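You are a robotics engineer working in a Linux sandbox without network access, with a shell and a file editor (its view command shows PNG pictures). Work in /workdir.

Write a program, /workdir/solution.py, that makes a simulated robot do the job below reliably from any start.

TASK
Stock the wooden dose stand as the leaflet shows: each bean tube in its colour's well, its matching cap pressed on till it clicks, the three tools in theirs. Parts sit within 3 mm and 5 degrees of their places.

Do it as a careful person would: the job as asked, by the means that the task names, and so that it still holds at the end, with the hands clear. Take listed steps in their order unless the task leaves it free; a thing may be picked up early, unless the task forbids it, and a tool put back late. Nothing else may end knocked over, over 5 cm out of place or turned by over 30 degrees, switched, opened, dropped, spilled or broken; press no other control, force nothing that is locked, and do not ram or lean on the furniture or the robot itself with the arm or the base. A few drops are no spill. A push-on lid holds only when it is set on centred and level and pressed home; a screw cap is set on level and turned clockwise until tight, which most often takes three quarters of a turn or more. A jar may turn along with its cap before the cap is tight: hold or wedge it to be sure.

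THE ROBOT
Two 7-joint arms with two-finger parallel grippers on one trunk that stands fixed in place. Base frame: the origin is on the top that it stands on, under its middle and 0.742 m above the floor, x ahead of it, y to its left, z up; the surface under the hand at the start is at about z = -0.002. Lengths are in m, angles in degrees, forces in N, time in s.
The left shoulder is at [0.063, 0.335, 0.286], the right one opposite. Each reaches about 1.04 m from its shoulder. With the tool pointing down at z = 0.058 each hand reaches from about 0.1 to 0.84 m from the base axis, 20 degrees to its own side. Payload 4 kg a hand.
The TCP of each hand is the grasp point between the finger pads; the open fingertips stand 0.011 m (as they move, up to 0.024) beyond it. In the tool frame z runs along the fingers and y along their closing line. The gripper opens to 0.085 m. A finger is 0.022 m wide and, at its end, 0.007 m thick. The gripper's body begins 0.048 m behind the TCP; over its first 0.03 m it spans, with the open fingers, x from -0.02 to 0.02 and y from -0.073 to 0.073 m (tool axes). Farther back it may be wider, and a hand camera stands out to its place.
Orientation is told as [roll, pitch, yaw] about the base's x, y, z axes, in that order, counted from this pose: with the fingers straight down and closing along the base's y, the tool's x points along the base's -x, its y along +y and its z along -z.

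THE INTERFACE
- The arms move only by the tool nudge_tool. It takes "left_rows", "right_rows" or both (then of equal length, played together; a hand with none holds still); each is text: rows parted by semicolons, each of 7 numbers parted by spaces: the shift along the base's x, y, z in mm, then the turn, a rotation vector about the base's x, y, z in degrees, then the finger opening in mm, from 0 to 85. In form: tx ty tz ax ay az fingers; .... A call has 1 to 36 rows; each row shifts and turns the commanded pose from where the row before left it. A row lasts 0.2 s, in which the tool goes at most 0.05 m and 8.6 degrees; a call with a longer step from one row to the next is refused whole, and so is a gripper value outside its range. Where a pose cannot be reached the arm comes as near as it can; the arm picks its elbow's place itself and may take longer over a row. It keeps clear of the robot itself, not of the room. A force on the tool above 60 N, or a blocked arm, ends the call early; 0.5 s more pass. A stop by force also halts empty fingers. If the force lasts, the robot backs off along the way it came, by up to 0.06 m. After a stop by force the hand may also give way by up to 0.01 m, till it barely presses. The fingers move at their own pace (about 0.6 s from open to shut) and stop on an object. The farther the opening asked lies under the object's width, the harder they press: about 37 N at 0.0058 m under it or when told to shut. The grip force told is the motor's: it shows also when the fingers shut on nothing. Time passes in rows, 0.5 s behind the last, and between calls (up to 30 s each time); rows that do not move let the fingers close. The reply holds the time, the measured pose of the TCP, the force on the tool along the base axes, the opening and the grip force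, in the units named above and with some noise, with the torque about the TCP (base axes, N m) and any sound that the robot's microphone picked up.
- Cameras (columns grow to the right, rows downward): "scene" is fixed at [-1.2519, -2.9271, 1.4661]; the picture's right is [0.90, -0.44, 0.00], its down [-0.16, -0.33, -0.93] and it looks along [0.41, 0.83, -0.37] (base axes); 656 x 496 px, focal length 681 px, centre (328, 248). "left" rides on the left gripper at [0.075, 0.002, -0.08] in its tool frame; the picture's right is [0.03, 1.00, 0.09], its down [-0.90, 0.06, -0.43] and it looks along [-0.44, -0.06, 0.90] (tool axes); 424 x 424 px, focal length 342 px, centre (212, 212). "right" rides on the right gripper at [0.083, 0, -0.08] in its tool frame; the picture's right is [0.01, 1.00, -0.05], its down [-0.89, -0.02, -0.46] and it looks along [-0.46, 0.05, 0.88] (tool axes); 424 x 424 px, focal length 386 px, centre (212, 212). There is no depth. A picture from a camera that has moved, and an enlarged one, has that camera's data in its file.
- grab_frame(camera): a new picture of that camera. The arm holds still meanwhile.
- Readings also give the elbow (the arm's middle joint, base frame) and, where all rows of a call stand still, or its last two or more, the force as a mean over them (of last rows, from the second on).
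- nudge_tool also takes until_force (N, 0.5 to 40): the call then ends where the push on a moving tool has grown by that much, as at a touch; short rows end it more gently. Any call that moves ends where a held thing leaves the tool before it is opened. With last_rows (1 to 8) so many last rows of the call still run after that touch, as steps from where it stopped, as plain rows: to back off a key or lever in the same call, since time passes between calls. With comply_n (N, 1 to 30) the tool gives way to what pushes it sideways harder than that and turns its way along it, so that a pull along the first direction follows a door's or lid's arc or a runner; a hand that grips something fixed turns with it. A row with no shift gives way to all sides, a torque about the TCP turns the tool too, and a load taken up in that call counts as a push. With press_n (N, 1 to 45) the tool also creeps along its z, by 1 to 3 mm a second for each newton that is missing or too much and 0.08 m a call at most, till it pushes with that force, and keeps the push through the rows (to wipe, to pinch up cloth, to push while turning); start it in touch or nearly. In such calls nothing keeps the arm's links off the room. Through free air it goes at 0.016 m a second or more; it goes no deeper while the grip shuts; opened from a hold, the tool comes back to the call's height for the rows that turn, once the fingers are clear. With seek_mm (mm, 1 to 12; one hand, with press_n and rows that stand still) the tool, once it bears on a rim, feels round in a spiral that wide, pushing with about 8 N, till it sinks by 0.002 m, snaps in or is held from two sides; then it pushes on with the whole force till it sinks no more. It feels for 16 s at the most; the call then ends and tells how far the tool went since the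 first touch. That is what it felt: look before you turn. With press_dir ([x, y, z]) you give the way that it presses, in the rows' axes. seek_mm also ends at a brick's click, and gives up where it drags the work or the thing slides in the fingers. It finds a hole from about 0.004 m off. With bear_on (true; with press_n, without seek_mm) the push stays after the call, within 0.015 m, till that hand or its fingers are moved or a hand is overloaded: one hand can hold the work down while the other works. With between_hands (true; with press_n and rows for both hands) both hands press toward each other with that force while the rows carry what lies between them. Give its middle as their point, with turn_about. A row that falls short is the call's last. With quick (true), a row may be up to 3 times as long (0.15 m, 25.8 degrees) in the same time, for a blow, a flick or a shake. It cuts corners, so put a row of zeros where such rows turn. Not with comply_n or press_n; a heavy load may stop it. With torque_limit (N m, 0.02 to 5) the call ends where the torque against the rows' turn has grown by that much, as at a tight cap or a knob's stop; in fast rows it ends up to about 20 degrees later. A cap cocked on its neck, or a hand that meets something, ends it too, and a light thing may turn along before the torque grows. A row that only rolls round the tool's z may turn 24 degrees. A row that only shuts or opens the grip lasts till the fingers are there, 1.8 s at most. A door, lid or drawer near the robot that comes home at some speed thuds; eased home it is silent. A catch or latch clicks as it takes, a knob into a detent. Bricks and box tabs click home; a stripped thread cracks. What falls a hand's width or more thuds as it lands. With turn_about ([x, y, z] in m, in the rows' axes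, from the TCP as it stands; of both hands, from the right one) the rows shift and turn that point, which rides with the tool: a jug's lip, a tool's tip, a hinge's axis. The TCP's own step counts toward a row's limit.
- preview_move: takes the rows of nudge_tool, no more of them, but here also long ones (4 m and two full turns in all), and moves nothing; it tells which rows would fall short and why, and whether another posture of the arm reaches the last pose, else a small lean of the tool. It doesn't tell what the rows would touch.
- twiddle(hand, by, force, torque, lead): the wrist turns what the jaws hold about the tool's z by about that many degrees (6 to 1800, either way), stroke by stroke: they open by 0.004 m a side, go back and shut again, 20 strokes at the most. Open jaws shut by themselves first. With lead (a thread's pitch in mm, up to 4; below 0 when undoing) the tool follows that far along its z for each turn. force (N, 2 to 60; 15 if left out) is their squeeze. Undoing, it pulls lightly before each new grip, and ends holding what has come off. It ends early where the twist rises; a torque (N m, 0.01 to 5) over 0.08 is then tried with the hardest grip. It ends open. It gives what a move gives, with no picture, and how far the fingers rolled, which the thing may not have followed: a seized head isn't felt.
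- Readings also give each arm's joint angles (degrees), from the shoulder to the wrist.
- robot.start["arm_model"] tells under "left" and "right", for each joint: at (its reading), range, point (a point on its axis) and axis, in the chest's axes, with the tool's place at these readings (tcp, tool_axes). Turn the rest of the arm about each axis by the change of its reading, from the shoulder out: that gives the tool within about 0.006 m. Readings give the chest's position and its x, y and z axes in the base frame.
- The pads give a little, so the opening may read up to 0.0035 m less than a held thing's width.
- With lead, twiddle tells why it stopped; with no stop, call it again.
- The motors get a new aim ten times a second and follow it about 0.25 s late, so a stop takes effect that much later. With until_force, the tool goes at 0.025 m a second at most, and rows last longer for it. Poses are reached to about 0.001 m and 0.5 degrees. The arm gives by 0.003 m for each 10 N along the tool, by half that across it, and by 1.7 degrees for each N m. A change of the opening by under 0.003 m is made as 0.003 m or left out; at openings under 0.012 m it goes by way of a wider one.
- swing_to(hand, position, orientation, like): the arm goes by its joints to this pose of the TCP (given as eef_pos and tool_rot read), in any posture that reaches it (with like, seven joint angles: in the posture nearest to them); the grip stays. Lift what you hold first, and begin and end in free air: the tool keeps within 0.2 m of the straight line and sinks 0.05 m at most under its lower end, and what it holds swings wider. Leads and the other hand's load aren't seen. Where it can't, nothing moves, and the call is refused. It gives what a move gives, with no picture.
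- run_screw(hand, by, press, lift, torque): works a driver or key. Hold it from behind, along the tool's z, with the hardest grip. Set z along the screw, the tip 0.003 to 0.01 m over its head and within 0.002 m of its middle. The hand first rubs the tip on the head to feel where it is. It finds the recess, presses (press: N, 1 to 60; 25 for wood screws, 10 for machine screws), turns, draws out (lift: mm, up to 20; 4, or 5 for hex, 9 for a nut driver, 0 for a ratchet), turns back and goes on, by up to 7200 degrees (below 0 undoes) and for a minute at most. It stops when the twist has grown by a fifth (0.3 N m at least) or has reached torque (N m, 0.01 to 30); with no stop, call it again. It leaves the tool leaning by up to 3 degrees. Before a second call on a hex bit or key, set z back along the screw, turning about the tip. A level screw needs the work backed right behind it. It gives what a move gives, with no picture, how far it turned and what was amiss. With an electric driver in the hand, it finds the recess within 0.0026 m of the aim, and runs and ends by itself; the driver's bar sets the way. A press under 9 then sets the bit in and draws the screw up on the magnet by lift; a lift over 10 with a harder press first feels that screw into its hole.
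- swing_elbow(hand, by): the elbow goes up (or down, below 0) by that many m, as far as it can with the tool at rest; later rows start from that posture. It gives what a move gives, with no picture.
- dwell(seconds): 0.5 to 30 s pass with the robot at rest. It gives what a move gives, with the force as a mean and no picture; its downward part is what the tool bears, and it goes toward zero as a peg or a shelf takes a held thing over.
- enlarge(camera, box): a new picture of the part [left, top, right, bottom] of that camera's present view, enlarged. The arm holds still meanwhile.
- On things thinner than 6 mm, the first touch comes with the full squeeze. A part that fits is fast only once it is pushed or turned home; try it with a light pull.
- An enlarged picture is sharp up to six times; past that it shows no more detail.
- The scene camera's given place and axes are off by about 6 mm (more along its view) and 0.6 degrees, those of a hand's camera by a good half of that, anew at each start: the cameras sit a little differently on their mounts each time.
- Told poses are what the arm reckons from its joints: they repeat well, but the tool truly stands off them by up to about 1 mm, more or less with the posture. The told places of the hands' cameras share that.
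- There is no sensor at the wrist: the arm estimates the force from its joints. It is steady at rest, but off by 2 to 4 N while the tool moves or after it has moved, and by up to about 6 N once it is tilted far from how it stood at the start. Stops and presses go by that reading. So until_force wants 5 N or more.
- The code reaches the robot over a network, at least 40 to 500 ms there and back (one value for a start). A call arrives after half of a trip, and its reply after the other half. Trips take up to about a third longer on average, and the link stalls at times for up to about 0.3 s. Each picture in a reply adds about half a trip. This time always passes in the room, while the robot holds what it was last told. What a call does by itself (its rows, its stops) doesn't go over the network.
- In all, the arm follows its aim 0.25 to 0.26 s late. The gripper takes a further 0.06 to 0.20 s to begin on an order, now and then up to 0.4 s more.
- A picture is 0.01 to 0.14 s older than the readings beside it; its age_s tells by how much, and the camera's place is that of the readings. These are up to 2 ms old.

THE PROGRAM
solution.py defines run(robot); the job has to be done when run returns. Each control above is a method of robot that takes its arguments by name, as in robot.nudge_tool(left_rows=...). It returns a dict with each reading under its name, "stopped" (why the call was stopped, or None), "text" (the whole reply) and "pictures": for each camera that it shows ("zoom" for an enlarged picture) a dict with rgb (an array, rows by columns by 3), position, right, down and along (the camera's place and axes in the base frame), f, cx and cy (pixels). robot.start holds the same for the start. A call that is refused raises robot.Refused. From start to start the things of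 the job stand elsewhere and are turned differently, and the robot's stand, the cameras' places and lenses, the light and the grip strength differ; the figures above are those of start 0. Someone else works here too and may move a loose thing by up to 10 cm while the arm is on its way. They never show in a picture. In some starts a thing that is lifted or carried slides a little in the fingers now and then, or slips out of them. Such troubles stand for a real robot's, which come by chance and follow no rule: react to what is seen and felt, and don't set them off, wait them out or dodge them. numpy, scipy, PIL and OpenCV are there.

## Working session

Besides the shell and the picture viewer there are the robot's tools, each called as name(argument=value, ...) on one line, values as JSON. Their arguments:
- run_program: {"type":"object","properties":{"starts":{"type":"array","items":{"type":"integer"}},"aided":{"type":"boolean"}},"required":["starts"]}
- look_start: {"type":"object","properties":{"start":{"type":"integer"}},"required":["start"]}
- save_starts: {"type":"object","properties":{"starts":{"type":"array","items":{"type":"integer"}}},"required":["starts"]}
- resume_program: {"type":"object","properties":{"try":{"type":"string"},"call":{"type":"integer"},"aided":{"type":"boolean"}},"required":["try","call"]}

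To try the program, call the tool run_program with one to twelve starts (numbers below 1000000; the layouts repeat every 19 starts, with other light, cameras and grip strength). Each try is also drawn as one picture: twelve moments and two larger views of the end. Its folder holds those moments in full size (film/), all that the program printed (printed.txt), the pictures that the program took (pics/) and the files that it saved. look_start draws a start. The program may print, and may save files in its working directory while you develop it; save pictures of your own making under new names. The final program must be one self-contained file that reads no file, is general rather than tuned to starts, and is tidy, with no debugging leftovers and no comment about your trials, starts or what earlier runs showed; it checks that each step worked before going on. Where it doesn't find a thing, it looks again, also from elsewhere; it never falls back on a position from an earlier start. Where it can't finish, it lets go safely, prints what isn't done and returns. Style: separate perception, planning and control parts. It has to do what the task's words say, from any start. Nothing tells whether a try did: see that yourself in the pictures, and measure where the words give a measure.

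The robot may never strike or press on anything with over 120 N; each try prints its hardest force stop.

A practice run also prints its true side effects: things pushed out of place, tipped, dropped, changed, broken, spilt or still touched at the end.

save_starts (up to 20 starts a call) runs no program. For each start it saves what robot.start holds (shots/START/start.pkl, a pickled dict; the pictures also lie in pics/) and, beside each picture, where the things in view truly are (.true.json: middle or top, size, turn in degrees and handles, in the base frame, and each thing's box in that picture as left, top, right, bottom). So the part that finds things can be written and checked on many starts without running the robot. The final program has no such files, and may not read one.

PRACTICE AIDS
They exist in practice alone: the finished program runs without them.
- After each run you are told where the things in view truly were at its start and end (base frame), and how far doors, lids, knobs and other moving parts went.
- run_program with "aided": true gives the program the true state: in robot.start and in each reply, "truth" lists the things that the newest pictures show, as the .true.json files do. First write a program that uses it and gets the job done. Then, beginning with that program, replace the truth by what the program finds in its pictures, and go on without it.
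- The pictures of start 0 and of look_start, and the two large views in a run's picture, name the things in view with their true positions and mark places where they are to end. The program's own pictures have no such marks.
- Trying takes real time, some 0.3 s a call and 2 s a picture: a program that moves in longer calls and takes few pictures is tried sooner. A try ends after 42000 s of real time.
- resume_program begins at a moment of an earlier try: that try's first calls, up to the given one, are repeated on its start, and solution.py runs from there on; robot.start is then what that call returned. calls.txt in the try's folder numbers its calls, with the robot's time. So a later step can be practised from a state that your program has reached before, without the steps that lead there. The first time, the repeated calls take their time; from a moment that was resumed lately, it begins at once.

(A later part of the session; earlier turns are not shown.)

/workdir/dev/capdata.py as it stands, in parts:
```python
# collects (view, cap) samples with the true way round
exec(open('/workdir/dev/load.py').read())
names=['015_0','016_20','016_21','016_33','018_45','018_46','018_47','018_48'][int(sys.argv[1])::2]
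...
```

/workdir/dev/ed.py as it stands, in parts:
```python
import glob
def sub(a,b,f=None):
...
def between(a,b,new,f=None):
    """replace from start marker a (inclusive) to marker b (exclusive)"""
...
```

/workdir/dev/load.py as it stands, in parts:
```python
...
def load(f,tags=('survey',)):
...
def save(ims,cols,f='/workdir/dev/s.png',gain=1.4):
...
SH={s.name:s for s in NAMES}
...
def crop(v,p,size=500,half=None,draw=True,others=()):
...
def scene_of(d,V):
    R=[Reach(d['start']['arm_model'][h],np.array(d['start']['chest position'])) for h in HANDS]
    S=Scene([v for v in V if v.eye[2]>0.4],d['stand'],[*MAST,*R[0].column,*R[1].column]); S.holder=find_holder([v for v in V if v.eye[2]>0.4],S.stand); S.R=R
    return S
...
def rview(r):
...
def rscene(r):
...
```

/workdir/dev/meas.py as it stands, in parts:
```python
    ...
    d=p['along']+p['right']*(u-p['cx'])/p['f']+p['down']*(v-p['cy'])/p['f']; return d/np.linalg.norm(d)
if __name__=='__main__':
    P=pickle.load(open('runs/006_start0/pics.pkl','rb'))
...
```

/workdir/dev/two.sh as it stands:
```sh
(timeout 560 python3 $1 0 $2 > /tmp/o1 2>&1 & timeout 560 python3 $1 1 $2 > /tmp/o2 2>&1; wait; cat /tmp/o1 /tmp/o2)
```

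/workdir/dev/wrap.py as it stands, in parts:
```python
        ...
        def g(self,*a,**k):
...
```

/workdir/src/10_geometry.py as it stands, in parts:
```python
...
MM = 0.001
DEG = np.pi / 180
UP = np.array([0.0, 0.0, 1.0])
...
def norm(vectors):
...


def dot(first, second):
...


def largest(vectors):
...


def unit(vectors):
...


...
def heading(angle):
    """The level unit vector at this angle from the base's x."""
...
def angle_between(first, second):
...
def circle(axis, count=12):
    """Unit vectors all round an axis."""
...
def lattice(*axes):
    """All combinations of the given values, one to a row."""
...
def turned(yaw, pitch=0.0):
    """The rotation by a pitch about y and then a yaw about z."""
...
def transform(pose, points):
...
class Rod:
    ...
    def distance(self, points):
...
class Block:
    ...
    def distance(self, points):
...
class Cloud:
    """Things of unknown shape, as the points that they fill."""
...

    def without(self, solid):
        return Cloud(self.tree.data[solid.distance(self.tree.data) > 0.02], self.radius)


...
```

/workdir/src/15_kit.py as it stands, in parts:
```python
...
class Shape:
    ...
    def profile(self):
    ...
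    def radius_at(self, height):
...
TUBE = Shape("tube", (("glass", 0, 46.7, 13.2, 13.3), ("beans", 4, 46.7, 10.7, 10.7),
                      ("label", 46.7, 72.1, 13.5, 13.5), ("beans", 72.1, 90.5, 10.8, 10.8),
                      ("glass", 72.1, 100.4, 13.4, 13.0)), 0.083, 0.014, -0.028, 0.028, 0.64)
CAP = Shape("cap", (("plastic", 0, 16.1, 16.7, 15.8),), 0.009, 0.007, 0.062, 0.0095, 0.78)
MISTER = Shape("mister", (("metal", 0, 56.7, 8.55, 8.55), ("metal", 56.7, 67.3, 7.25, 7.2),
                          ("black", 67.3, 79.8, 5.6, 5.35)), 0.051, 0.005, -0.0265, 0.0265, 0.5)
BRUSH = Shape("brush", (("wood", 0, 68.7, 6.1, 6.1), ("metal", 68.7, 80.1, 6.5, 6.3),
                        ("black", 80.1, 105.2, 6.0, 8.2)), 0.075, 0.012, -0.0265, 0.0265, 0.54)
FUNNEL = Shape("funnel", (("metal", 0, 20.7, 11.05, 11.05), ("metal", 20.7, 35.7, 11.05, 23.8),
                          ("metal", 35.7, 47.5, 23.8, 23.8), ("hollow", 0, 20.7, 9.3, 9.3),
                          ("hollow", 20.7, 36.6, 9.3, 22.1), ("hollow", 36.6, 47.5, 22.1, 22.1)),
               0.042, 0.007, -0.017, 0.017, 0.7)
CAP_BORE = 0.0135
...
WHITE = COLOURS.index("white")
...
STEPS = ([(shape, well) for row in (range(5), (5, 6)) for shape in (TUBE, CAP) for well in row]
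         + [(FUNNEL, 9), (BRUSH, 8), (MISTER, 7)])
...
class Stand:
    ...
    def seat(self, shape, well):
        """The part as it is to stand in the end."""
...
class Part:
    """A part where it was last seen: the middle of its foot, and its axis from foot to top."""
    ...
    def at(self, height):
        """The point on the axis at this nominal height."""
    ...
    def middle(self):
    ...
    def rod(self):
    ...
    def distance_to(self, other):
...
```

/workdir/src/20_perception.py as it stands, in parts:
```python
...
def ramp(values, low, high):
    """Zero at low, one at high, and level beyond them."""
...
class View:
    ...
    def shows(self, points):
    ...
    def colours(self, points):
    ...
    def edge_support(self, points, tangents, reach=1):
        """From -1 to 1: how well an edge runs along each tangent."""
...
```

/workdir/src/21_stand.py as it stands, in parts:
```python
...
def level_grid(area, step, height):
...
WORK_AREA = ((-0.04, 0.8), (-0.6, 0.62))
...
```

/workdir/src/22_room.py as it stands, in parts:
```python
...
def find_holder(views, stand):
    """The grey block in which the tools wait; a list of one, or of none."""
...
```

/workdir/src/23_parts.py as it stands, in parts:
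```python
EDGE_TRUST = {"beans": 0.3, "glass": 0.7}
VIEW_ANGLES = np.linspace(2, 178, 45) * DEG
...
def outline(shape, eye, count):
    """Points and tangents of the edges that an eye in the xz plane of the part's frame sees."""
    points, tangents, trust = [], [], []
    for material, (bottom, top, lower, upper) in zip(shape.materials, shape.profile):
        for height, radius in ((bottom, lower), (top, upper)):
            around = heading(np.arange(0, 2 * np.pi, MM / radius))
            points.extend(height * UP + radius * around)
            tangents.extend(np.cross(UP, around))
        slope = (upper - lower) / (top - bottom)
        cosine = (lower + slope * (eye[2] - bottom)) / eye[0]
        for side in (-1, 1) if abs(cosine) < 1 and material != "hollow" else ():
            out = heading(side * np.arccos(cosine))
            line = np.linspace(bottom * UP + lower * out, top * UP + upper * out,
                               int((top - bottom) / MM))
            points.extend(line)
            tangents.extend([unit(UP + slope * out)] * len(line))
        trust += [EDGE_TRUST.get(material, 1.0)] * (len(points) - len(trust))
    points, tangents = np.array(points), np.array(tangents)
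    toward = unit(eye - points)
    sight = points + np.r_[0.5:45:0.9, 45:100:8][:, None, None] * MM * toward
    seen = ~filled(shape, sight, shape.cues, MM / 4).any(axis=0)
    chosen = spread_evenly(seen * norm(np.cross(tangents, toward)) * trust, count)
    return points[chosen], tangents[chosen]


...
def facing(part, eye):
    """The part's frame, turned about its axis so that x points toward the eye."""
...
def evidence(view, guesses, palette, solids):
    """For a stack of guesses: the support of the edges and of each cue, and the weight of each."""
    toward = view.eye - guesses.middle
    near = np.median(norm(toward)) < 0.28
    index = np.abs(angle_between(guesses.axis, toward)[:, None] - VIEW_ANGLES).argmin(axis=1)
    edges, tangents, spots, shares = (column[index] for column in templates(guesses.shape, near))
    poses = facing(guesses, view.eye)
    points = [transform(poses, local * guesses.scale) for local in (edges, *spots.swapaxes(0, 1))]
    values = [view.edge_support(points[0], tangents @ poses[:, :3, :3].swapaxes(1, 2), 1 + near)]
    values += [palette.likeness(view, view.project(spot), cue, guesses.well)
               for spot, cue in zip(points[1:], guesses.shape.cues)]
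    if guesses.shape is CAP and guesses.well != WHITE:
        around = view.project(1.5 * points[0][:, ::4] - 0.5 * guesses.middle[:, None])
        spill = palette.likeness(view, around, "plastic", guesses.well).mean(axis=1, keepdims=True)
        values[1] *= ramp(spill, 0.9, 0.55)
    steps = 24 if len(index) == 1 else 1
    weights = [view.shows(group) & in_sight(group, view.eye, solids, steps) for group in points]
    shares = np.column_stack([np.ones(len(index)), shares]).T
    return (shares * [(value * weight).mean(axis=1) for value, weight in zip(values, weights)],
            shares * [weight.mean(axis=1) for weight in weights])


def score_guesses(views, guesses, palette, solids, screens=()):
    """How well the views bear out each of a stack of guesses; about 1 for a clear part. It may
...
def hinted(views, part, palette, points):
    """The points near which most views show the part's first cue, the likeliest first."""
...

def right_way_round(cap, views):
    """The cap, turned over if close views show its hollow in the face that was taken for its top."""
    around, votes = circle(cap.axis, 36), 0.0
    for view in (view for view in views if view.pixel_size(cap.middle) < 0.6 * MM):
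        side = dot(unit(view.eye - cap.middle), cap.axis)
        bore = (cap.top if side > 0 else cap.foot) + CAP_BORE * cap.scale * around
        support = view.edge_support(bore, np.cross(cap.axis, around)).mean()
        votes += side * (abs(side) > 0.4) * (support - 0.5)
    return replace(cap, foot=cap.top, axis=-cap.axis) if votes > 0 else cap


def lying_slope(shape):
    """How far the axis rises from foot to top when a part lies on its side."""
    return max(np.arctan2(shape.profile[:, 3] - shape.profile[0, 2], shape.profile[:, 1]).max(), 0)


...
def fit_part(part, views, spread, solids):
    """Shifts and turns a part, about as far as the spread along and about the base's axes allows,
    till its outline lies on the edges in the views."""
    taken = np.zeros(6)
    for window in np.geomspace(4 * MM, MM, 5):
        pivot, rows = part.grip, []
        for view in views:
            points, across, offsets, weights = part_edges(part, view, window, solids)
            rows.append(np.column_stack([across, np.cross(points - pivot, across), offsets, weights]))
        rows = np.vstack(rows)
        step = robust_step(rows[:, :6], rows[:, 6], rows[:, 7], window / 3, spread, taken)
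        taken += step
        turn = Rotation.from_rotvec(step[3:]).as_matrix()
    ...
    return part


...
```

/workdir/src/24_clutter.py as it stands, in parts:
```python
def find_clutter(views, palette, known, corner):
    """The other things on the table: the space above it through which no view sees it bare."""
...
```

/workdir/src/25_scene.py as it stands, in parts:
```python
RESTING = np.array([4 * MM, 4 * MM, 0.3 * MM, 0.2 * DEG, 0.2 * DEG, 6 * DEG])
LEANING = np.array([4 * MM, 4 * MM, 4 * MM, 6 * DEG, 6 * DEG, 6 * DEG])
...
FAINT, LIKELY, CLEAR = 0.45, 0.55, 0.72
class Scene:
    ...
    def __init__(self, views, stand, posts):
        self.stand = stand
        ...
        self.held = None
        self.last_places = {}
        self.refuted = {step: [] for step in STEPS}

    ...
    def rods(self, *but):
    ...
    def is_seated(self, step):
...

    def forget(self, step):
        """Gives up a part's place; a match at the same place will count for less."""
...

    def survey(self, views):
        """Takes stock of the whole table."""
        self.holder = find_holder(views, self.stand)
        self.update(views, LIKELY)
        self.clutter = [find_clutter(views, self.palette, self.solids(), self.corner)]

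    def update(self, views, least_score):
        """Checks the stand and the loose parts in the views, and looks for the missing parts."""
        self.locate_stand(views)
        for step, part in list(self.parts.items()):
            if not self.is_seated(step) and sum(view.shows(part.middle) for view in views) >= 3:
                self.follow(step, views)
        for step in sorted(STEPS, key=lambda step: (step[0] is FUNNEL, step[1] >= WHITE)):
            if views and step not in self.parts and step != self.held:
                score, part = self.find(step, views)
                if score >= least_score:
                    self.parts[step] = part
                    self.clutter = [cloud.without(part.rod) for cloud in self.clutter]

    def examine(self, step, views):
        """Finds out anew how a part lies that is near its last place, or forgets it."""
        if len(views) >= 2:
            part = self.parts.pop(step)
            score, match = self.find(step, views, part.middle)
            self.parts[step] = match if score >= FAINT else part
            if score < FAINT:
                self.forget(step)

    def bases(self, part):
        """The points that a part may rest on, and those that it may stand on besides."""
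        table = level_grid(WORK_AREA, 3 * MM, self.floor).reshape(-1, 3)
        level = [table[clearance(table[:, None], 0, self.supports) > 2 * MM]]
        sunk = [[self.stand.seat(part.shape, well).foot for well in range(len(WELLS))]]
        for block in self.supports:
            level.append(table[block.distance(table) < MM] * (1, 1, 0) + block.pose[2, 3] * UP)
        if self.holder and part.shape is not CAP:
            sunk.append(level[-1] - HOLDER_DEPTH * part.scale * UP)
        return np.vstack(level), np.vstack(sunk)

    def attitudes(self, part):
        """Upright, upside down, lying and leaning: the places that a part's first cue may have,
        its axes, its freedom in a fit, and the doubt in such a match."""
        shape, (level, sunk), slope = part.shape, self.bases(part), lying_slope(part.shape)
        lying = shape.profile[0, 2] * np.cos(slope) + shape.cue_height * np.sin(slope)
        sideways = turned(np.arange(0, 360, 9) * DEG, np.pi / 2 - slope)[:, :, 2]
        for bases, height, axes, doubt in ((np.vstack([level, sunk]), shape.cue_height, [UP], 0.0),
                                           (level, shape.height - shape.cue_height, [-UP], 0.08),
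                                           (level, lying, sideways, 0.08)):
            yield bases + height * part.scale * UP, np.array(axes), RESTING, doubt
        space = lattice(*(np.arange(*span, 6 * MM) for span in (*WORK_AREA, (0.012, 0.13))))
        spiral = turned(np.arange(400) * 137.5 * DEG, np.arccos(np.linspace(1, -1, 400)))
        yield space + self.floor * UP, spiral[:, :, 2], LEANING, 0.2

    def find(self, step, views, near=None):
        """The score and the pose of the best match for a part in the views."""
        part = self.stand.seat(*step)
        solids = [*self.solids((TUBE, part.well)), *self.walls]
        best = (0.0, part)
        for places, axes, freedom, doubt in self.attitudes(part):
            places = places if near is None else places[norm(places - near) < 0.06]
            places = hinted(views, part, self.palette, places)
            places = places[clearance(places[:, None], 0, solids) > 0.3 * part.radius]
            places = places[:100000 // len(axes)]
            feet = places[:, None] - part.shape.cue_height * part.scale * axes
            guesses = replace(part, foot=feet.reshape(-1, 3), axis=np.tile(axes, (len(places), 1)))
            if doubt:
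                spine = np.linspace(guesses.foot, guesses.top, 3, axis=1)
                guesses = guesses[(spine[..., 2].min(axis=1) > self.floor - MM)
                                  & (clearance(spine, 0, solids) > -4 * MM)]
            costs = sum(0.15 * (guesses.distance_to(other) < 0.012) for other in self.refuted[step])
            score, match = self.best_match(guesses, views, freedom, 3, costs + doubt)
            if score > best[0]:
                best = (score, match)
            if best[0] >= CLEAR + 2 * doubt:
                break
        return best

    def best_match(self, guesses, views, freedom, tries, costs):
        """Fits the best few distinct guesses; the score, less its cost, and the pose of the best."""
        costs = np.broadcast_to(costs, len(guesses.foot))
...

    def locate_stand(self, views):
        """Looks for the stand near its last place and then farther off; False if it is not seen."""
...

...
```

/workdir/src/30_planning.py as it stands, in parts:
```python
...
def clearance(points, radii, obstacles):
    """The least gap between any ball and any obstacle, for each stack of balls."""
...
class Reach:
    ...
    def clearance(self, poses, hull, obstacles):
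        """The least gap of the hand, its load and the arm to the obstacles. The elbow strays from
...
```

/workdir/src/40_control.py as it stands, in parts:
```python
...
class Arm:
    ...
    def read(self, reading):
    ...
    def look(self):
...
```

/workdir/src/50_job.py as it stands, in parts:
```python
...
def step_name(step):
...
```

View /workdir/dev/s.png

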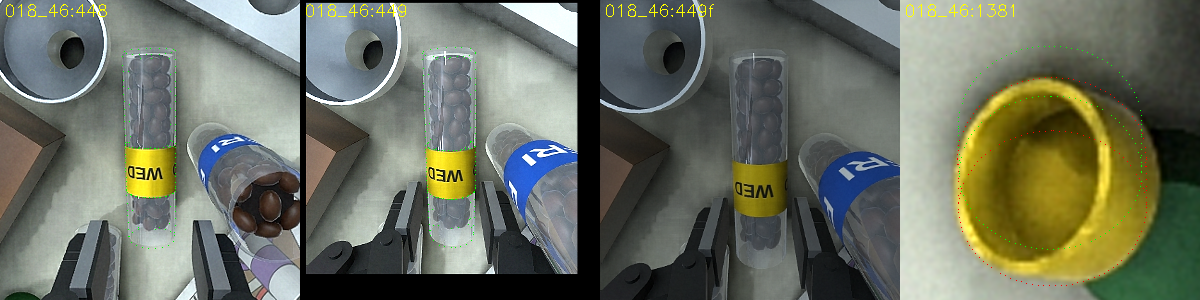

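```bash
cd /workdir && cp -r src /tmp/src_018 && cp -r src dev/src_018 && grep -n "tube2" runs/018_start46/log.txt | cut -c1-190 | awk -F: '$1>640' | head -8; cat > /tmp/e.py <<'E'
exec(open('/workdir/dev/ed.py').read())
between('def right_way_round','def lying_slope','''def right_way_round(cap, views):
    """The cap, turned over if the face that was taken for its top is hollow: darker than its rim."""
    rings = np.multiply.outer(CAP_BORE + np.array([-2, 1.2]) * MM, cap.scale * circle(cap.axis, 36))
    votes = 0.0
    for view in views:
        side = dot(unit(view.eye - cap.middle), cap.axis)
        inner, rim = np.log(largest(view.colours(rings + (cap.top if side > 0 else cap.foot))) + 10)
        votes += side * (abs(side) > 0.3) * (min(np.quantile(rim - inner, 0.75), 0.3) - 0.14)
    return replace(cap, foot=cap.top, axis=-cap.axis) if votes > 0 else cap


''')
sub('''    for material, (bottom, top, lower, upper) in zip(shape.materials, shape.profile):
        for height, radius in ((bottom, lower), (top, upper)):
            around = heading(np.arange(0, 2 * np.pi, MM / radius))
            points.extend(height * UP + radius * around)
            tangents.extend(np.cross(UP, around))
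''','''    for material, (bottom, top, lower, upper) in zip(shape.materials, shape.profile):
        for height, radius in ((bottom, lower), (top, upper)):
            around = heading(np.arange(0, 2 * np.pi, MM / radius))
            points.extend(height * UP + radius * around)
            tangents.extend(np.cross(UP, around))
            crease = shape is FUNNEL and 0 < height < shape.height
            trust += [EDGE_TRUST.get("crease" if crease else material, 1.0)] * len(around)
''')
sub('EDGE_TRUST = {"beans": 0.3, "glass": 0.7}','EDGE_TRUST = {"beans": 0.3, "glass": 0.7, "crease": 0.25}')
sub('''    values = [view.edge_support(points[0], tangents @ poses[:, :3, :3].swapaxes(1, 2), 1 + near)]
''','''    reach, steps = (1, 24) if len(index) == 1 else (1 + near, 1)
    values = [view.edge_support(points[0], tangents @ poses[:, :3, :3].swapaxes(1, 2), reach)]
''')
sub('''    steps = 24 if len(index) == 1 else 1
''','')
sub('''def right_way_round''','''def leaders(guesses, scores, count):
    """The best of a stack of guesses, without those that lie close to a better one."""
    order, chosen = np.argsort(-scores), []
    while len(order) and len(chosen) < count and scores[order[0]] > 0.5 * scores.max():
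        chosen.append(order[0])
        order = order[guesses[order].distance_to(guesses[order[0]]) > 6 * MM]
    return guesses[np.array(chosen, int)]


def scattered(guesses, spread, count):
    """So many copies of each guess, shifted and turned at random along and about the base's axes."""
    guesses = guesses[np.repeat(np.arange(len(guesses.foot)), count)]
    noise = np.random.default_rng(0).normal(0, spread, (len(guesses.foot), 6))
    axes = unit(guesses.axis + np.cross(noise[:, 3:], guesses.axis))
    turned_guesses = replace(guesses, axis=axes)
    return replace(turned_guesses, foot=guesses.foot + guesses.middle - turned_guesses.middle + noise[:, :3])


def skin(guesses):
    """Points all over each of a stack of guesses."""
    shape = guesses.shape
    points = [height * UP + shape.radius_at(height) * circle(UP, 8)
              for height in np.linspace(0, shape.height, 5 if shape.is_slender else 2)]
    poses = facing(guesses, guesses.foot + UP + (MM, 0, 0))
    return transform(poses, np.vstack([*points, shape.height * UP]) * guesses.scale)


def right_way_round''')
sub('''        self.last_places = {}
''','''        self.doubtful = set()
        self.last_places = {}
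''')
between('    def forget(self, step):','    def bases(self','''    def survey(self, views):
        """Takes stock of the whole table."""
        self.holder = find_holder(views, self.stand)
        self.update(views)
        self.clutter = [find_clutter(views, self.palette, self.solids(), self.corner)]

    def update(self, views):
        """Checks the stand and the loose parts in the views, and looks for the missing parts."""
        self.locate_stand(views)
        for step, part in list(self.parts.items()):
            if not self.is_seated(step) and sum(view.shows(part.middle) for view in views) >= 3:
                self.follow(step, views)
        for step in sorted(STEPS, key=lambda step: (step[0] is FUNNEL, step[1] >= WHITE)):
            if step not in self.parts and step != self.held:
                self.spot(step, views, LIKELY)

    def spot(self, step, views, least_score):
        """Takes note of the best match for a missing part; False if there is none."""
        score, part = self.find(step, views, CLEAR, self.refuted[step])
        if score < least_score:
            return False
        self.parts[step] = part
        if score < CLEAR or angle_between(part.axis, UP) > 5 * DEG:
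            self.doubtful.add(step)
        return True

    def examine(self, step, views):
        """Finds out in close views how a part lies. If it is not there, it is missing, and a
        later match at the same place will count for less."""
        self.doubtful.discard(step)
        part = self.parts.pop(step)
        score, match = self.find(step, views, np.inf, []) if len(views) >= 2 else (np.inf, part)
        if score < LIKELY:
            self.last_places[step] = part.middle
            self.refuted[step].append(part)
            return False
        self.parts[step] = right_way_round(match, views) if part.shape is CAP else match
        self.clutter = [cloud.without(match.rod) for cloud in self.clutter]
        return True

''')
between('    def attitudes(self, part):','    def locate_stand','''    def attitudes(self, part):
        """Upright, upside down, lying and leaning: the places that a part's first cue may have,
        its axes, its freedom in a fit, and the doubt in such a match."""
        shape, (level, sunk), slope = part.shape, self.bases(part), lying_slope(part.shape)
        lying = shape.profile[0, 2] * np.cos(slope) + shape.cue_height * np.sin(slope)
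        sideways = turned(np.arange(0, 360, 9) * DEG, np.pi / 2 - slope)[:, :, 2]
        for bases, height, axes, doubt in ((np.vstack([level, sunk]), shape.cue_height, [UP], 0.0),
                                           (level, shape.height - shape.cue_height, [-UP], 0.04),
                                           (level, lying, sideways, 0.04)):
            yield bases + height * part.scale * UP, np.array(axes), RESTING, doubt
        space = lattice(*(np.arange(*span, 6 * MM) for span in (*WORK_AREA, (0.012, 0.13))))
        spiral = turned(np.arange(400) * 137.5 * DEG, np.arccos(np.linspace(1, -1, 400)))
        yield space + self.floor * UP, spiral[:, :, 2], LEANING, 0.1

    def find(self, step, views, enough, refuted):
        """The score and the pose of the best match for a part, or of one that is good enough."""
        part = self.stand.seat(*step)
        solids = [*self.solids((TUBE, part.well)), *self.walls]
        best = (0.0, part)
        for places, axes, freedom, doubt in self.attitudes(part):
            places = hinted(views, part, self.palette, places)
            places = places[clearance(places[:, None], 0, solids) > 0.3 * part.radius]
            places = places[:100000 // len(axes)]
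            feet = places[:, None] - part.shape.cue_height * part.scale * axes
            guesses = replace(part, foot=feet.reshape(-1, 3), axis=np.tile(axes, (len(places), 1)))
            for count, share in ((40, 0.5), (10, 0.25)):
                guesses = scattered(self.sift(guesses, views, refuted, count), share * freedom, 80)
            guesses = self.sift(guesses, views, refuted, 3)
            for index in range(len(guesses.foot)):
                score, match = self.fitted(guesses[index], views, freedom)
                score -= doubt + self.objections(match[None], refuted)[0]
                if score > best[0]:
                    best = (score, match)
            if best[0] >= enough:
                break
        return best

    def sift(self, guesses, views, refuted, count):
        """The best few of a stack of guesses."""
        scores = score_guesses(views, guesses, self.palette, self.supports, self.screens)
        best = np.argsort(-scores)[:40 * count]
        return leaders(guesses[best], scores[best] - self.objections(guesses[best], refuted), count)

    def objections(self, guesses, refuted):
        """What speaks against each of a stack of guesses: that it floats, that it cuts into other
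        things without standing in a hole, or that the part was not there at a closer look."""
        points = skin(guesses)
        sunk = clearance(points, 0, self.supports)
        gaps = np.minimum(np.where(guesses.axis[:, 2] > 0.997, np.maximum(sunk, 0), sunk),
                          clearance(points, 0, [*self.screens, *self.rods()]))
        gaps = np.minimum(gaps, points[..., 2].min(axis=1) - self.floor)
        return (0.4 * ramp(np.abs(gaps), 3.5 * MM, 9 * MM)
                + sum(0.2 * (norm(guesses.middle - part.middle) < 0.015) for part in refuted))

    def fitted(self, guess, views, freedom):
        """The score and the pose of a guess once it is fitted to the views."""
        solids = self.solids(guess.step)
        part = fit_part(guess, [view for view in views if view.shows(guess.middle)], freedom, solids)
        return score_guesses(views, part[None], self.palette, solids)[0], part

    def follow(self, step, views):
        """Measures a part anew about where it was; if it is not seen there, it is in doubt."""
        part = self.parts[step]
        shifts = level_grid(((-9 * MM, 9 * MM),) * 2, 1.5 * MM, 0.0).reshape(-1, 3)
        guesses = replace(part, foot=part.foot + shifts, axis=np.tile(part.axis, (len(shifts), 1)))
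        scores = score_guesses(views, guesses, self.palette, self.supports, self.screens)
        score, part = self.fitted(guesses[np.argmax(scores - (norm(shifts) / 0.02) ** 2)], views, RESTING)
        if score < FAINT:
            self.doubtful.add(step)
            return False
        self.parts[step] = part
        return True

''')
sub('''        pivot, rows = part.grip, []
''','''        pivot, rows = part.grip, [np.zeros((0, 8))]
''')
sub('''    def without(self, solid):
        return Cloud(self.tree.data[solid.distance(self.tree.data) > 0.02], self.radius)
''','''    def without(self, rod):
        """The cloud without its points in a rod and over it."""
        level = self.tree.data * (1, 1, 0) + (rod.start + rod.end) / 2 * UP
        return Cloud(self.tree.data[rod.distance(level) > 0.02], self.radius)
''')
E
python3 /tmp/e.py
cat > dev/eps_t.py <<'E'
exec(open('/workdir/dev/load.py').read())
def episode(f):
    d=pickle.load(open(f,'rb')); S=rscene(d['recs'][0]); st=(SH[d['step'][0]],d['step'][1]); S.parts.pop(st,None); S.refuted={s:[] for s in STEPS}; S.doubtful=set()
    return d,S,st,[rview(r) for r in d['recs']]
def chosen(pat=''):
    seen=set(); out=[]
    for f in sorted(glob.glob(f'/workdir/dev/eps/*{pat}*.pkl')):
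        d=pickle.load(open(f,'rb')); r=d['recs'][0]; far=norm(np.array(r['pic']['position'])-d['centre'])>0.3
        k=(f[17:23],d['step'],tuple((d['centre']/0.02).round()),far)
        if k not in seen: seen.add(k); out.append(f)
    return out
if __name__=='__main__':
  for f in chosen(sys.argv[2] if len(sys.argv)>2 else "")[int(sys.argv[1])::2]:
    d,S,st,V=episode(f); t=time.time(); s,p=S.find(st,V,np.inf,[]); t=time.time()-t
    su,w=sum(np.array(evidence(v,p[None],S.palette,S.solids(st))) for v in V if v.shows(p.middle))[:,:,0] if s else np.ones((2,1))
    fs=''
    if os.environ.get('FALSE'):
        ob=S.objections; S.objections=lambda g,r:ob(g,r)+5*(norm(g.middle-d['centre'])<0.04); s2,p2=S.find(st,V,np.inf,[]); fs='F%.2f'%s2
    print(f[19:-4].ljust(18),'%.2f %s e%4.1f %3d/%3d d%.2f %2.0fs'%(s,fs,norm(p.middle-d['centre'])/MM,angle_between(p.axis,UP)/DEG,d['tilt'],norm(V[0].eye-d['centre']),t),(su/(w+1e-6)).round(2),flush=True)
E
sh dev/two.sh dev/eps_t.py | sort
```

```text
1071:complete tube2 t=11337/8092
1072:  fetch tube2 t=11337/8092
1075:    follow tube2 v1289-1289 True 0.97 moved [ 0.9 -0.7  0. ] true-seen [0.2 0.9 1.6] tilt 90 [ 0.473 -0.881 -0.013]
1076:    follow tube2 v1290-1290 True 0.81 moved [ 0.3 -0.5  0.1] true-seen [-0.1  1.5  1.6] tilt 90 [ 0.479 -0.878 -0.013]
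1083:    find v1291-1293 0.82 tube2@[0.187 0.35  0.003] ax[ 0.67 -0.74  0.01] true-seen [-0.   0.2  0.2] tilt 90 4s
1084:  fetch tube2 t=11401/8139
1087:    follow tube2 v1294-1294 True 0.81 moved [ 0.  -0.2 -0. ] true-seen [-0.1  0.4  0.3] tilt 90 [ 0.667 -0.745  0.006]
1088:    follow tube2 v1295-1295 True 0.81 moved [ 0.1 -0.2 -0.1] true-seen [-0.2  0.5  0.3] tilt 90 [ 0.67  -0.743  0.006]
6_20_0086_brush8   0.94  e 0.4  88/ 89 d0.36 14s [0.49 1.   0.92 0.95]
6_20_0090_brush8   0.25  e36.8  49/ 89 d0.26 15s [0.23 0.68 0.85 0.94]
6_20_0100_brush8   1.47  e 0.7  88/ 89 d0.26  7s [0.73 1.   1.   1.  ]
8_45_0032_cap0     1.13  e 0.7   0/  0 d0.39  9s [0.9  0.93]
8_45_0036_cap0     1.16  e 1.0   0/  0 d0.26  8s [0.91 1.  ]
8_45_0046_cap1     1.17  e 2.0   0/  0 d0.39  9s [0.92 1.  ]
8_45_0050_cap1     1.18  e 1.6   0/  0 d0.26  8s [0.93 1.  ]
8_45_0060_cap2     1.14  e 1.6   0/  0 d0.40  8s [0.9  0.99]
8_45_0064_cap2     1.16  e 0.5   0/  0 d0.26  8s [0.92 1.  ]
8_45_0079_funnel9  0.74  e 1.8  70/ 70 d0.39 12s [0.56 1.  ]
8_45_0169_funnel9  0.88  e 1.3  70/ 70 d0.34 11s [0.67 1.  ]
8_45_0281_brush8   1.27  e 1.4  90/ 90 d0.37 13s [0.66 1.   0.99 1.  ]
8_45_0285_brush8   1.40  e 2.0  90/ 90 d0.26 11s [0.73 1.   1.   1.  ]
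8_45_0291_brush8   1.45  e 1.3  88/ 89 d0.26  8s [0.72 1.   1.   1.  ]
8_45_0318_mister7  1.16  e 0.4  89/ 90 d0.26 11s [0.63 0.94 1.  ]
8_45_0322_mister7  1.01  e 0.5  89/ 90 d0.37 10s [0.55 0.97 0.91]
8_45_0332_mister7  1.44  e 1.4  89/ 90 d0.26  8s [0.76 0.99 1.  ]
8_45_0338_mister7  1.44  e 0.9  89/ 90 d0.26  6s [0.76 0.98 1.  ]
8_46_0020_tube0    0.77  e 1.6  89/ 90 d0.43 11s [0.48 0.81 0.97]
8_46_0024_tube0    0.91  e 1.1  90/ 90 d0.26  9s [0.62 0.79 0.9 ]
8_46_0436_tube2    0.97  e 1.0  89/ 90 d0.37 10s [0.58 1.   0.85]
8_46_0436_tube3    0.80  e 0.7  89/ 90 d0.37 11s [0.49 0.94 0.91]
8_46_0440_tube2    0.95  e 0.9  89/ 90 d0.26  9s [0.58 1.   0.86]
8_46_0444_tube2    0.89  e 1.1  89/ 90 d0.26 10s [0.54 0.97 0.91]
8_46_0450_tube2    0.94  e 0.8  89/ 90 d0.40 10s [0.56 1.   0.91]
8_46_0470_tube3    0.90  e 1.1  89/ 90 d0.26  8s [0.55 0.94 0.93]
8_46_0830_brush8   1.52  e 2.6  88/ 89 d0.34 11s [0.75 1.   1.   1.  ]
8_46_0834_brush8   1.46  e 1.9  88/ 89 d0.26 10s [0.73 1.   1.   1.  ]
8_46_0840_brush8   1.50  e 1.5  88/ 89 d0.26  7s [0.74 1.   1.   1.  ]
8_46_0859_mister7  1.22  e 2.4  89/ 90 d0.47 12s [0.65 0.99 1.  ]
8_46_0863_mister7  1.38  e 1.3  89/ 90 d0.26 10s [0.73 1.   1.  ]
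8_46_0883_mister7  1.42  e 1.2  89/ 90 d0.26 11s [0.75 1.   1.  ]
8_46_0887_mister7  1.17  e 1.9  89/ 90 d0.40 13s [0.62 1.   1.  ]
8_46_0899_mister7  1.28  e 1.5  89/ 90 d0.26 11s [0.68 1.   1.  ]
8_46_0905_mister7  1.26  e 1.7  89/ 90 d0.26  5s [0.67 1.   1.  ]
8_46_1291_tube2    0.99  e 0.6  89/ 90 d0.26  7s [0.6  1.   0.84]
8_46_1296_tube2    0.91  e 2.6  89/ 90 d0.40  9s [0.54 1.   1.  ]
8_46_1300_tube2    0.94  e 2.3  89/ 90 d0.26  8s [0.56 1.   0.97]
8_46_1318_tube2    1.02  e 1.9  89/ 90 d0.26  6s [0.6  1.   0.99]
8_46_1371_cap2     1.06  e 1.8  89/ 90 d0.27  7s [0.87 1.  ]
8_46_1377_cap2     0.89  e 2.1  53/125 d0.40  8s [0.81 0.99]
8_46_1377_cap3     0.31  e 2.1 179/  0 d0.41  8s [0.31 0.73]
8_46_1381_cap2     0.93  e 1.1  55/125 d0.26  8s [0.82 0.99]
8_46_1489_cap2     1.04  e 1.6  89/ 90 d0.26  7s [0.85 1.  ]
8_46_1495_cap2     1.06  e 1.5  89/ 90 d0.26  5s [0.87 1.  ]
8_46_1509_cap2     1.20  e 1.6   0/  0 d0.26  7s [0.95 1.  ]
8_46_1523_cap2     1.15  e 1.8   0/  0 d0.26  6s [0.91 1.  ]
8_46_1537_cap2     1.16  e 1.6   0/  0 d0.26  6s [0.91 1.  ]
8_46_1551_cap2     1.18  e 1.7   0/  0 d0.26  6s [0.93 1.  ]
8_46_1571_cap2     1.15  e 2.0   0/  0 d0.26  6s [0.91 1.  ]
8_47_0020_tube0    0.51  e 2.3  69/ 72 d0.39  7s [0.37 0.84 0.82]
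8_47_0150_tube2    0.83  e 1.9  89/ 90 d0.36  9s [0.5  0.97 0.94]
8_47_0154_tube2    0.98  e 1.9  89/ 90 d0.26  9s [0.58 0.98 0.97]
8_47_0202_tube2    0.90  e 1.7  89/ 90 d0.27  8s [0.53 1.   1.  ]
8_47_0217_cap2     1.10  e 1.9   0/  0 d0.34  9s [0.87 0.98]
8_47_0221_cap2     1.11  e 1.8   0/  0 d0.26 10s [0.87 1.  ]
8_47_0236_brush8   1.15  e 1.6  88/ 89 d0.42 13s [0.58 0.98 0.99 1.  ]
8_47_0240_brush8   1.32  e 1.1  88/ 89 d0.26 12s [0.67 1.   0.95 1.  ]
8_47_0244_brush8   1.35  e 1.0  88/ 89 d0.26 12s [0.67 0.99 0.99 1.  ]
8_47_0250_brush8   1.37  e 1.8  88/ 89 d0.26  8s [0.68 1.   1.   1.  ]
8_47_0299_mister7  1.14  e 1.6  56/ 57 d0.25 11s [0.64 0.99 1.  ]
8_48_0020_tube0    0.72  e 1.8  89/ 90 d0.41  9s [0.46 0.86 0.92]
8_48_0100_tube0    0.91  e 1.1  89/ 90 d0.26  7s [0.57 0.84 0.93]
8_48_0136_cap0     1.00  e 1.3   0/  0 d0.35  9s [0.79 0.99]
8_48_0140_cap0     0.99  e 0.6   0/  0 d0.27 10s [0.78 1.  ]
8_48_0150_cap1     0.93  e 1.4   0/  0 d0.38 11s [0.74 0.99]
8_48_0154_cap1     0.98  e 1.0   0/  0 d0.26 10s [0.78 0.99]
8_48_0178_cap2     1.10  e 1.9   0/180 d0.42  9s [0.87 0.98]
8_48_0182_cap2     1.13  e 1.9   0/180 d0.26  9s [0.89 1.  ]
8_48_0189_cap2     1.05  e 1.2  90/ 90 d0.27  7s [0.86 1.  ]
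8_48_0204_brush8   1.35  e 0.8  88/ 89 d0.40 12s [0.67 1.   1.   1.  ]
8_48_0208_brush8   1.53  e 1.0  88/ 89 d0.26 10s [0.76 1.   0.99 1.  ]
8_48_0222_brush8   1.46  e 0.9  88/ 89 d0.30  7s [0.73 1.   1.   1.  ]
8_48_0228_brush8   1.54  e 0.5  88/ 89 d0.26  7s [0.76 1.   1.   1.  ]
```

```bash
cd /workdir && cat > /tmp/t.py <<'E'
__name__='x'; exec(open('/workdir/dev/eps_t.py').read())
d,S,st,V=episode('/workdir/dev/eps/016_20_0086_brush8.pkl'); s,p=S.find(st,V,np.inf,[])
d,S,st,V=episode('/workdir/dev/eps/016_20_0090_brush8.pkl'); print(d['centre'],p.middle,p.axis); s,q=S.fitted(p,V,LEANING); print(s,q.middle,S.objections(q[None],[]))
for places,axes,fr,doubt in S.attitudes(p):
    h=hinted(V,p,S.palette,places); dd=norm(h-q.at(BRUSH.cue_height)); print(len(h),100000//len(axes),np.flatnonzero(dd<0.004)[:3])
save([crop(v,q,310,half=150) for v in V],4,gain=1.2)
E
python3 /tmp/t.py
```

```text
[ 0.3276 -0.0136  0.0433] [ 0.32871412 -0.01453315  0.04304042] [0.95736472 0.28825733 0.01898717]
1.061429931518089 [ 0.32840558 -0.01438765  0.04236623] [0.]
9834 100000 []
22086 100000 []
23008 2500 [2239 2936 3074]
71302 250 [7201 9593]
```

View /workdir/dev/s.png

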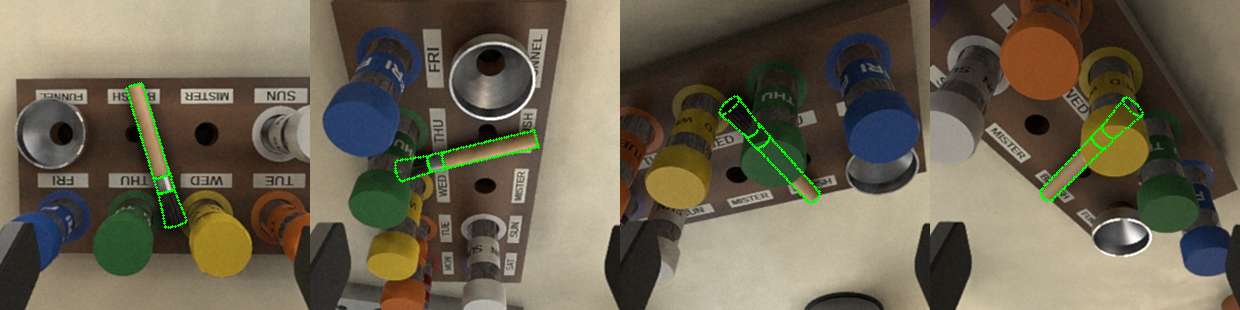

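```bash
cd /workdir && cat > /tmp/t.py <<'E'
__name__='x'; exec(open('/workdir/dev/eps_t.py').read())
import collections; O=collections.defaultdict(list); rng=np.random.default_rng(int(sys.argv[1]))
for f in chosen()[int(sys.argv[1])::2]:
    d,S,st,V=episode(f); far=norm(V[0].eye-d['centre'])>0.3
    # a random other kind of part that is far away is taken to be missing
    s,p=0,None
    c=[(k,q) for k,q in S.parts.items() if sum(v.shows(q.middle) for v in V)<=1 and (k[1]>=6 or rng.random()<.2)]
    if c and rng.random()<0.6: st,q=c[rng.integers(len(c))]; S.parts.pop(st); cs=[d['centre'],q.middle]
    else: cs=[d['centre']]
    ob=S.objections; S.objections=lambda g,r:ob(g,r)+sum(5*(norm(g.middle-c)<0.05) for c in cs); s,p=S.find(st,V,np.inf,[])
    O[st[0].name+('W' if st[1]==6 else ''),bool(far)].append(round(float(s),2))
    if s>0.42: print(f[19:-4],st[0].name,st[1],far,round(s,2),p.middle.round(3),p.axis.round(2))
for k in sorted(O): print(k,sorted(O[k]))
E
sh dev/two.sh /tmp/t.py | sort
```

```text
('brush', False) [0.19, 0.33, 0.34]
('brush', False) [0.2, 0.23]
('brush', True) [0.23]
('brush', True) [0.47]
('cap', False) [0.0, 0.0, 0.03, 0.29]
('cap', False) [0.0, 0.0, 0.05, 0.13, 0.27, 0.37]
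('cap', True) [0.0, 0.13, 0.23, 0.36]
('cap', True) [0.15, 0.18, 0.25]
('capW', False) [0.2, 0.36, 0.36]
('capW', False) [0.23, 0.28, 0.28, 0.37]
('capW', True) [0.3, 0.32, 0.33, 0.45]
('capW', True) [0.35, 0.4]
('funnel', False) [0.33, 0.35, 0.38]
('funnel', False) [0.42]
('funnel', True) [0.39, 0.4, 0.45]
('funnel', True) [0.47]
('mister', False) [0.36, 0.61]
('mister', False) [0.4, 0.46, 0.46, 0.48, 0.87]
('mister', True) [0.4, 0.44]
('tube', False) [0.01, 0.12, 0.17, 0.19, 0.2, 0.21]
('tube', False) [0.01, 0.16, 0.26]
('tube', True) [0.04, 0.16, 0.29]
('tube', True) [0.17, 0.28, 0.29]
('tubeW', False) [0.1]
('tubeW', False) [0.29, 0.34, 0.49]
('tubeW', True) [0.39]
6_20_0086_brush8 brush 8 True 0.47 [ 0.416 -0.034  0.002] [-0.06  1.    0.02]
8_45_0032_cap0 funnel 9 True 0.45 [0.344 0.074 0.066] [-0.08 -0.02 -1.  ]
8_45_0064_cap2 mister 7 False 0.48 [ 0.561 -0.393  0.025] [-0.5  -0.68 -0.54]
8_45_0169_funnel9 cap 6 True 0.45 [0.405 0.276 0.036] [-1.    0.01 -0.  ]
8_45_0332_mister7 mister 7 False 0.46 [0.193 0.166 0.09 ] [-0.01 -0.1  -0.99]
8_46_0863_mister7 mister 7 False 0.87 [0.328 0.076 0.065] [ 0.38 -0.03 -0.92]
8_46_0883_mister7 mister 7 False 0.61 [0.405 0.178 0.011] [-1.   -0.01  0.03]
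8_46_1489_cap2 tube 6 False 0.49 [ 0.295 -0.152  0.076] [-0.54  0.02  0.84]
8_47_0236_brush8 funnel 9 True 0.47 [0.261 0.058 0.056] [-0. -0. -1.]
8_47_0299_mister7 mister 7 False 0.46 [0.248 0.061 0.072] [-0. -0.  1.]
8_48_0150_cap1 mister 7 True 0.44 [0.296 0.233 0.029] [0.89 0.46 0.  ]
```

```bash
cd /workdir && cat > /tmp/t.py <<'E'
__name__='x'; exec(open('/workdir/dev/eps_t.py').read())
ims=[]
for f,m,a in (('018_46_0863_mister7',(0.328,0.076,0.065),(0.38,-0.03,-0.92)),('018_46_0883_mister7',(0.405,0.178,0.011),(-1,-0.01,0.03))):
    d,S,st,V=episode(f'/workdir/dev/eps/{f}.pkl'); a=unit(np.array(a)); q=Part(MISTER,S.stand.scale,np.array(m)-0.04*a,a,7)
    print([step_name(s) for s in STEPS if s not in S.parts])
    ims+=[crop(v,q,300,half=110) for v in V]
save(ims,4,gain=1.2)
E
python3 /tmp/t.py; sed -n '/complete tube2 t=11337/,$p' runs/018_start46/log.txt | grep -n -B7 -A3 "  fetch tube2" | tail -24 | cut -c1-170
```

```text
['mister']
['mister']
41:  fetch tube2 t=11621/8287
42-    approach -> 
43-  fetch -> False
44-  make_room tube2 t=11621/8287
45-    approach -> right [ 5. -0.] m2.32 o0.000 stroke [-0.018 -0.001  0.   ]
46-    feel True off [ 0.7 -0.5  3.6]
47-    drift 0.038
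48-    drift 0.037
49-    find v1312-1315 0.83 tube2@[ 0.436 -0.058  0.003] ax[ 0.08 -1.    0.  ] true-seen [ 1.7  1.1 -0.1] tilt 90 3s
50:  fetch tube2 t=11686/8326
51-    approach -> right [-85.  -0.] m-1.99 o0.035
52-    follow tube2 v1316-1316 True 1.00 moved [ 0.3  0.1 -0. ] true-seen [ 1.4  1.  -0.1] tilt 90 [ 0.08  -0.997  0.003]
53-    follow tube2 v1317-1317 True 0.85 moved [ 0.1 -0.4  0.1] true-seen [ 1.3  1.4 -0.2] tilt 90 [ 0.08  -0.997  0.003]
54-  insert t=11705/8337
55-    approach -> 
56-  insert -> False
57-  lay_over t=11705/8337
58-    approach -> right [-192.    0.] m1.28 o0.035
59-    feel True off [ 0.4 -0.3 15.1]
60-    find v1318-1321 0.93 tube2@[ 0.472 -0.393  0.003] ax[-0.98  0.21  0.  ] true-seen [ 1.8 -1.  -0.1] tilt 90 1s
61:  fetch tube2 t=11762/8373
62-    approach -> left [-192.   36.] m0.27 o0.045
63-    follow tube2 v1322-1322 True 0.92 moved [ 1.3  0.1 -0. ] true-seen [ 0.5 -1.1 -0. ] tilt 90 [-0.978  0.208  0.005]
64-    follow tube2 v1323-1323 True 1.14 moved [ 0.2 -0.  -0.1] true-seen [ 0.4 -1.1  0.1] tilt 90 [-0.978  0.208  0.006]
```

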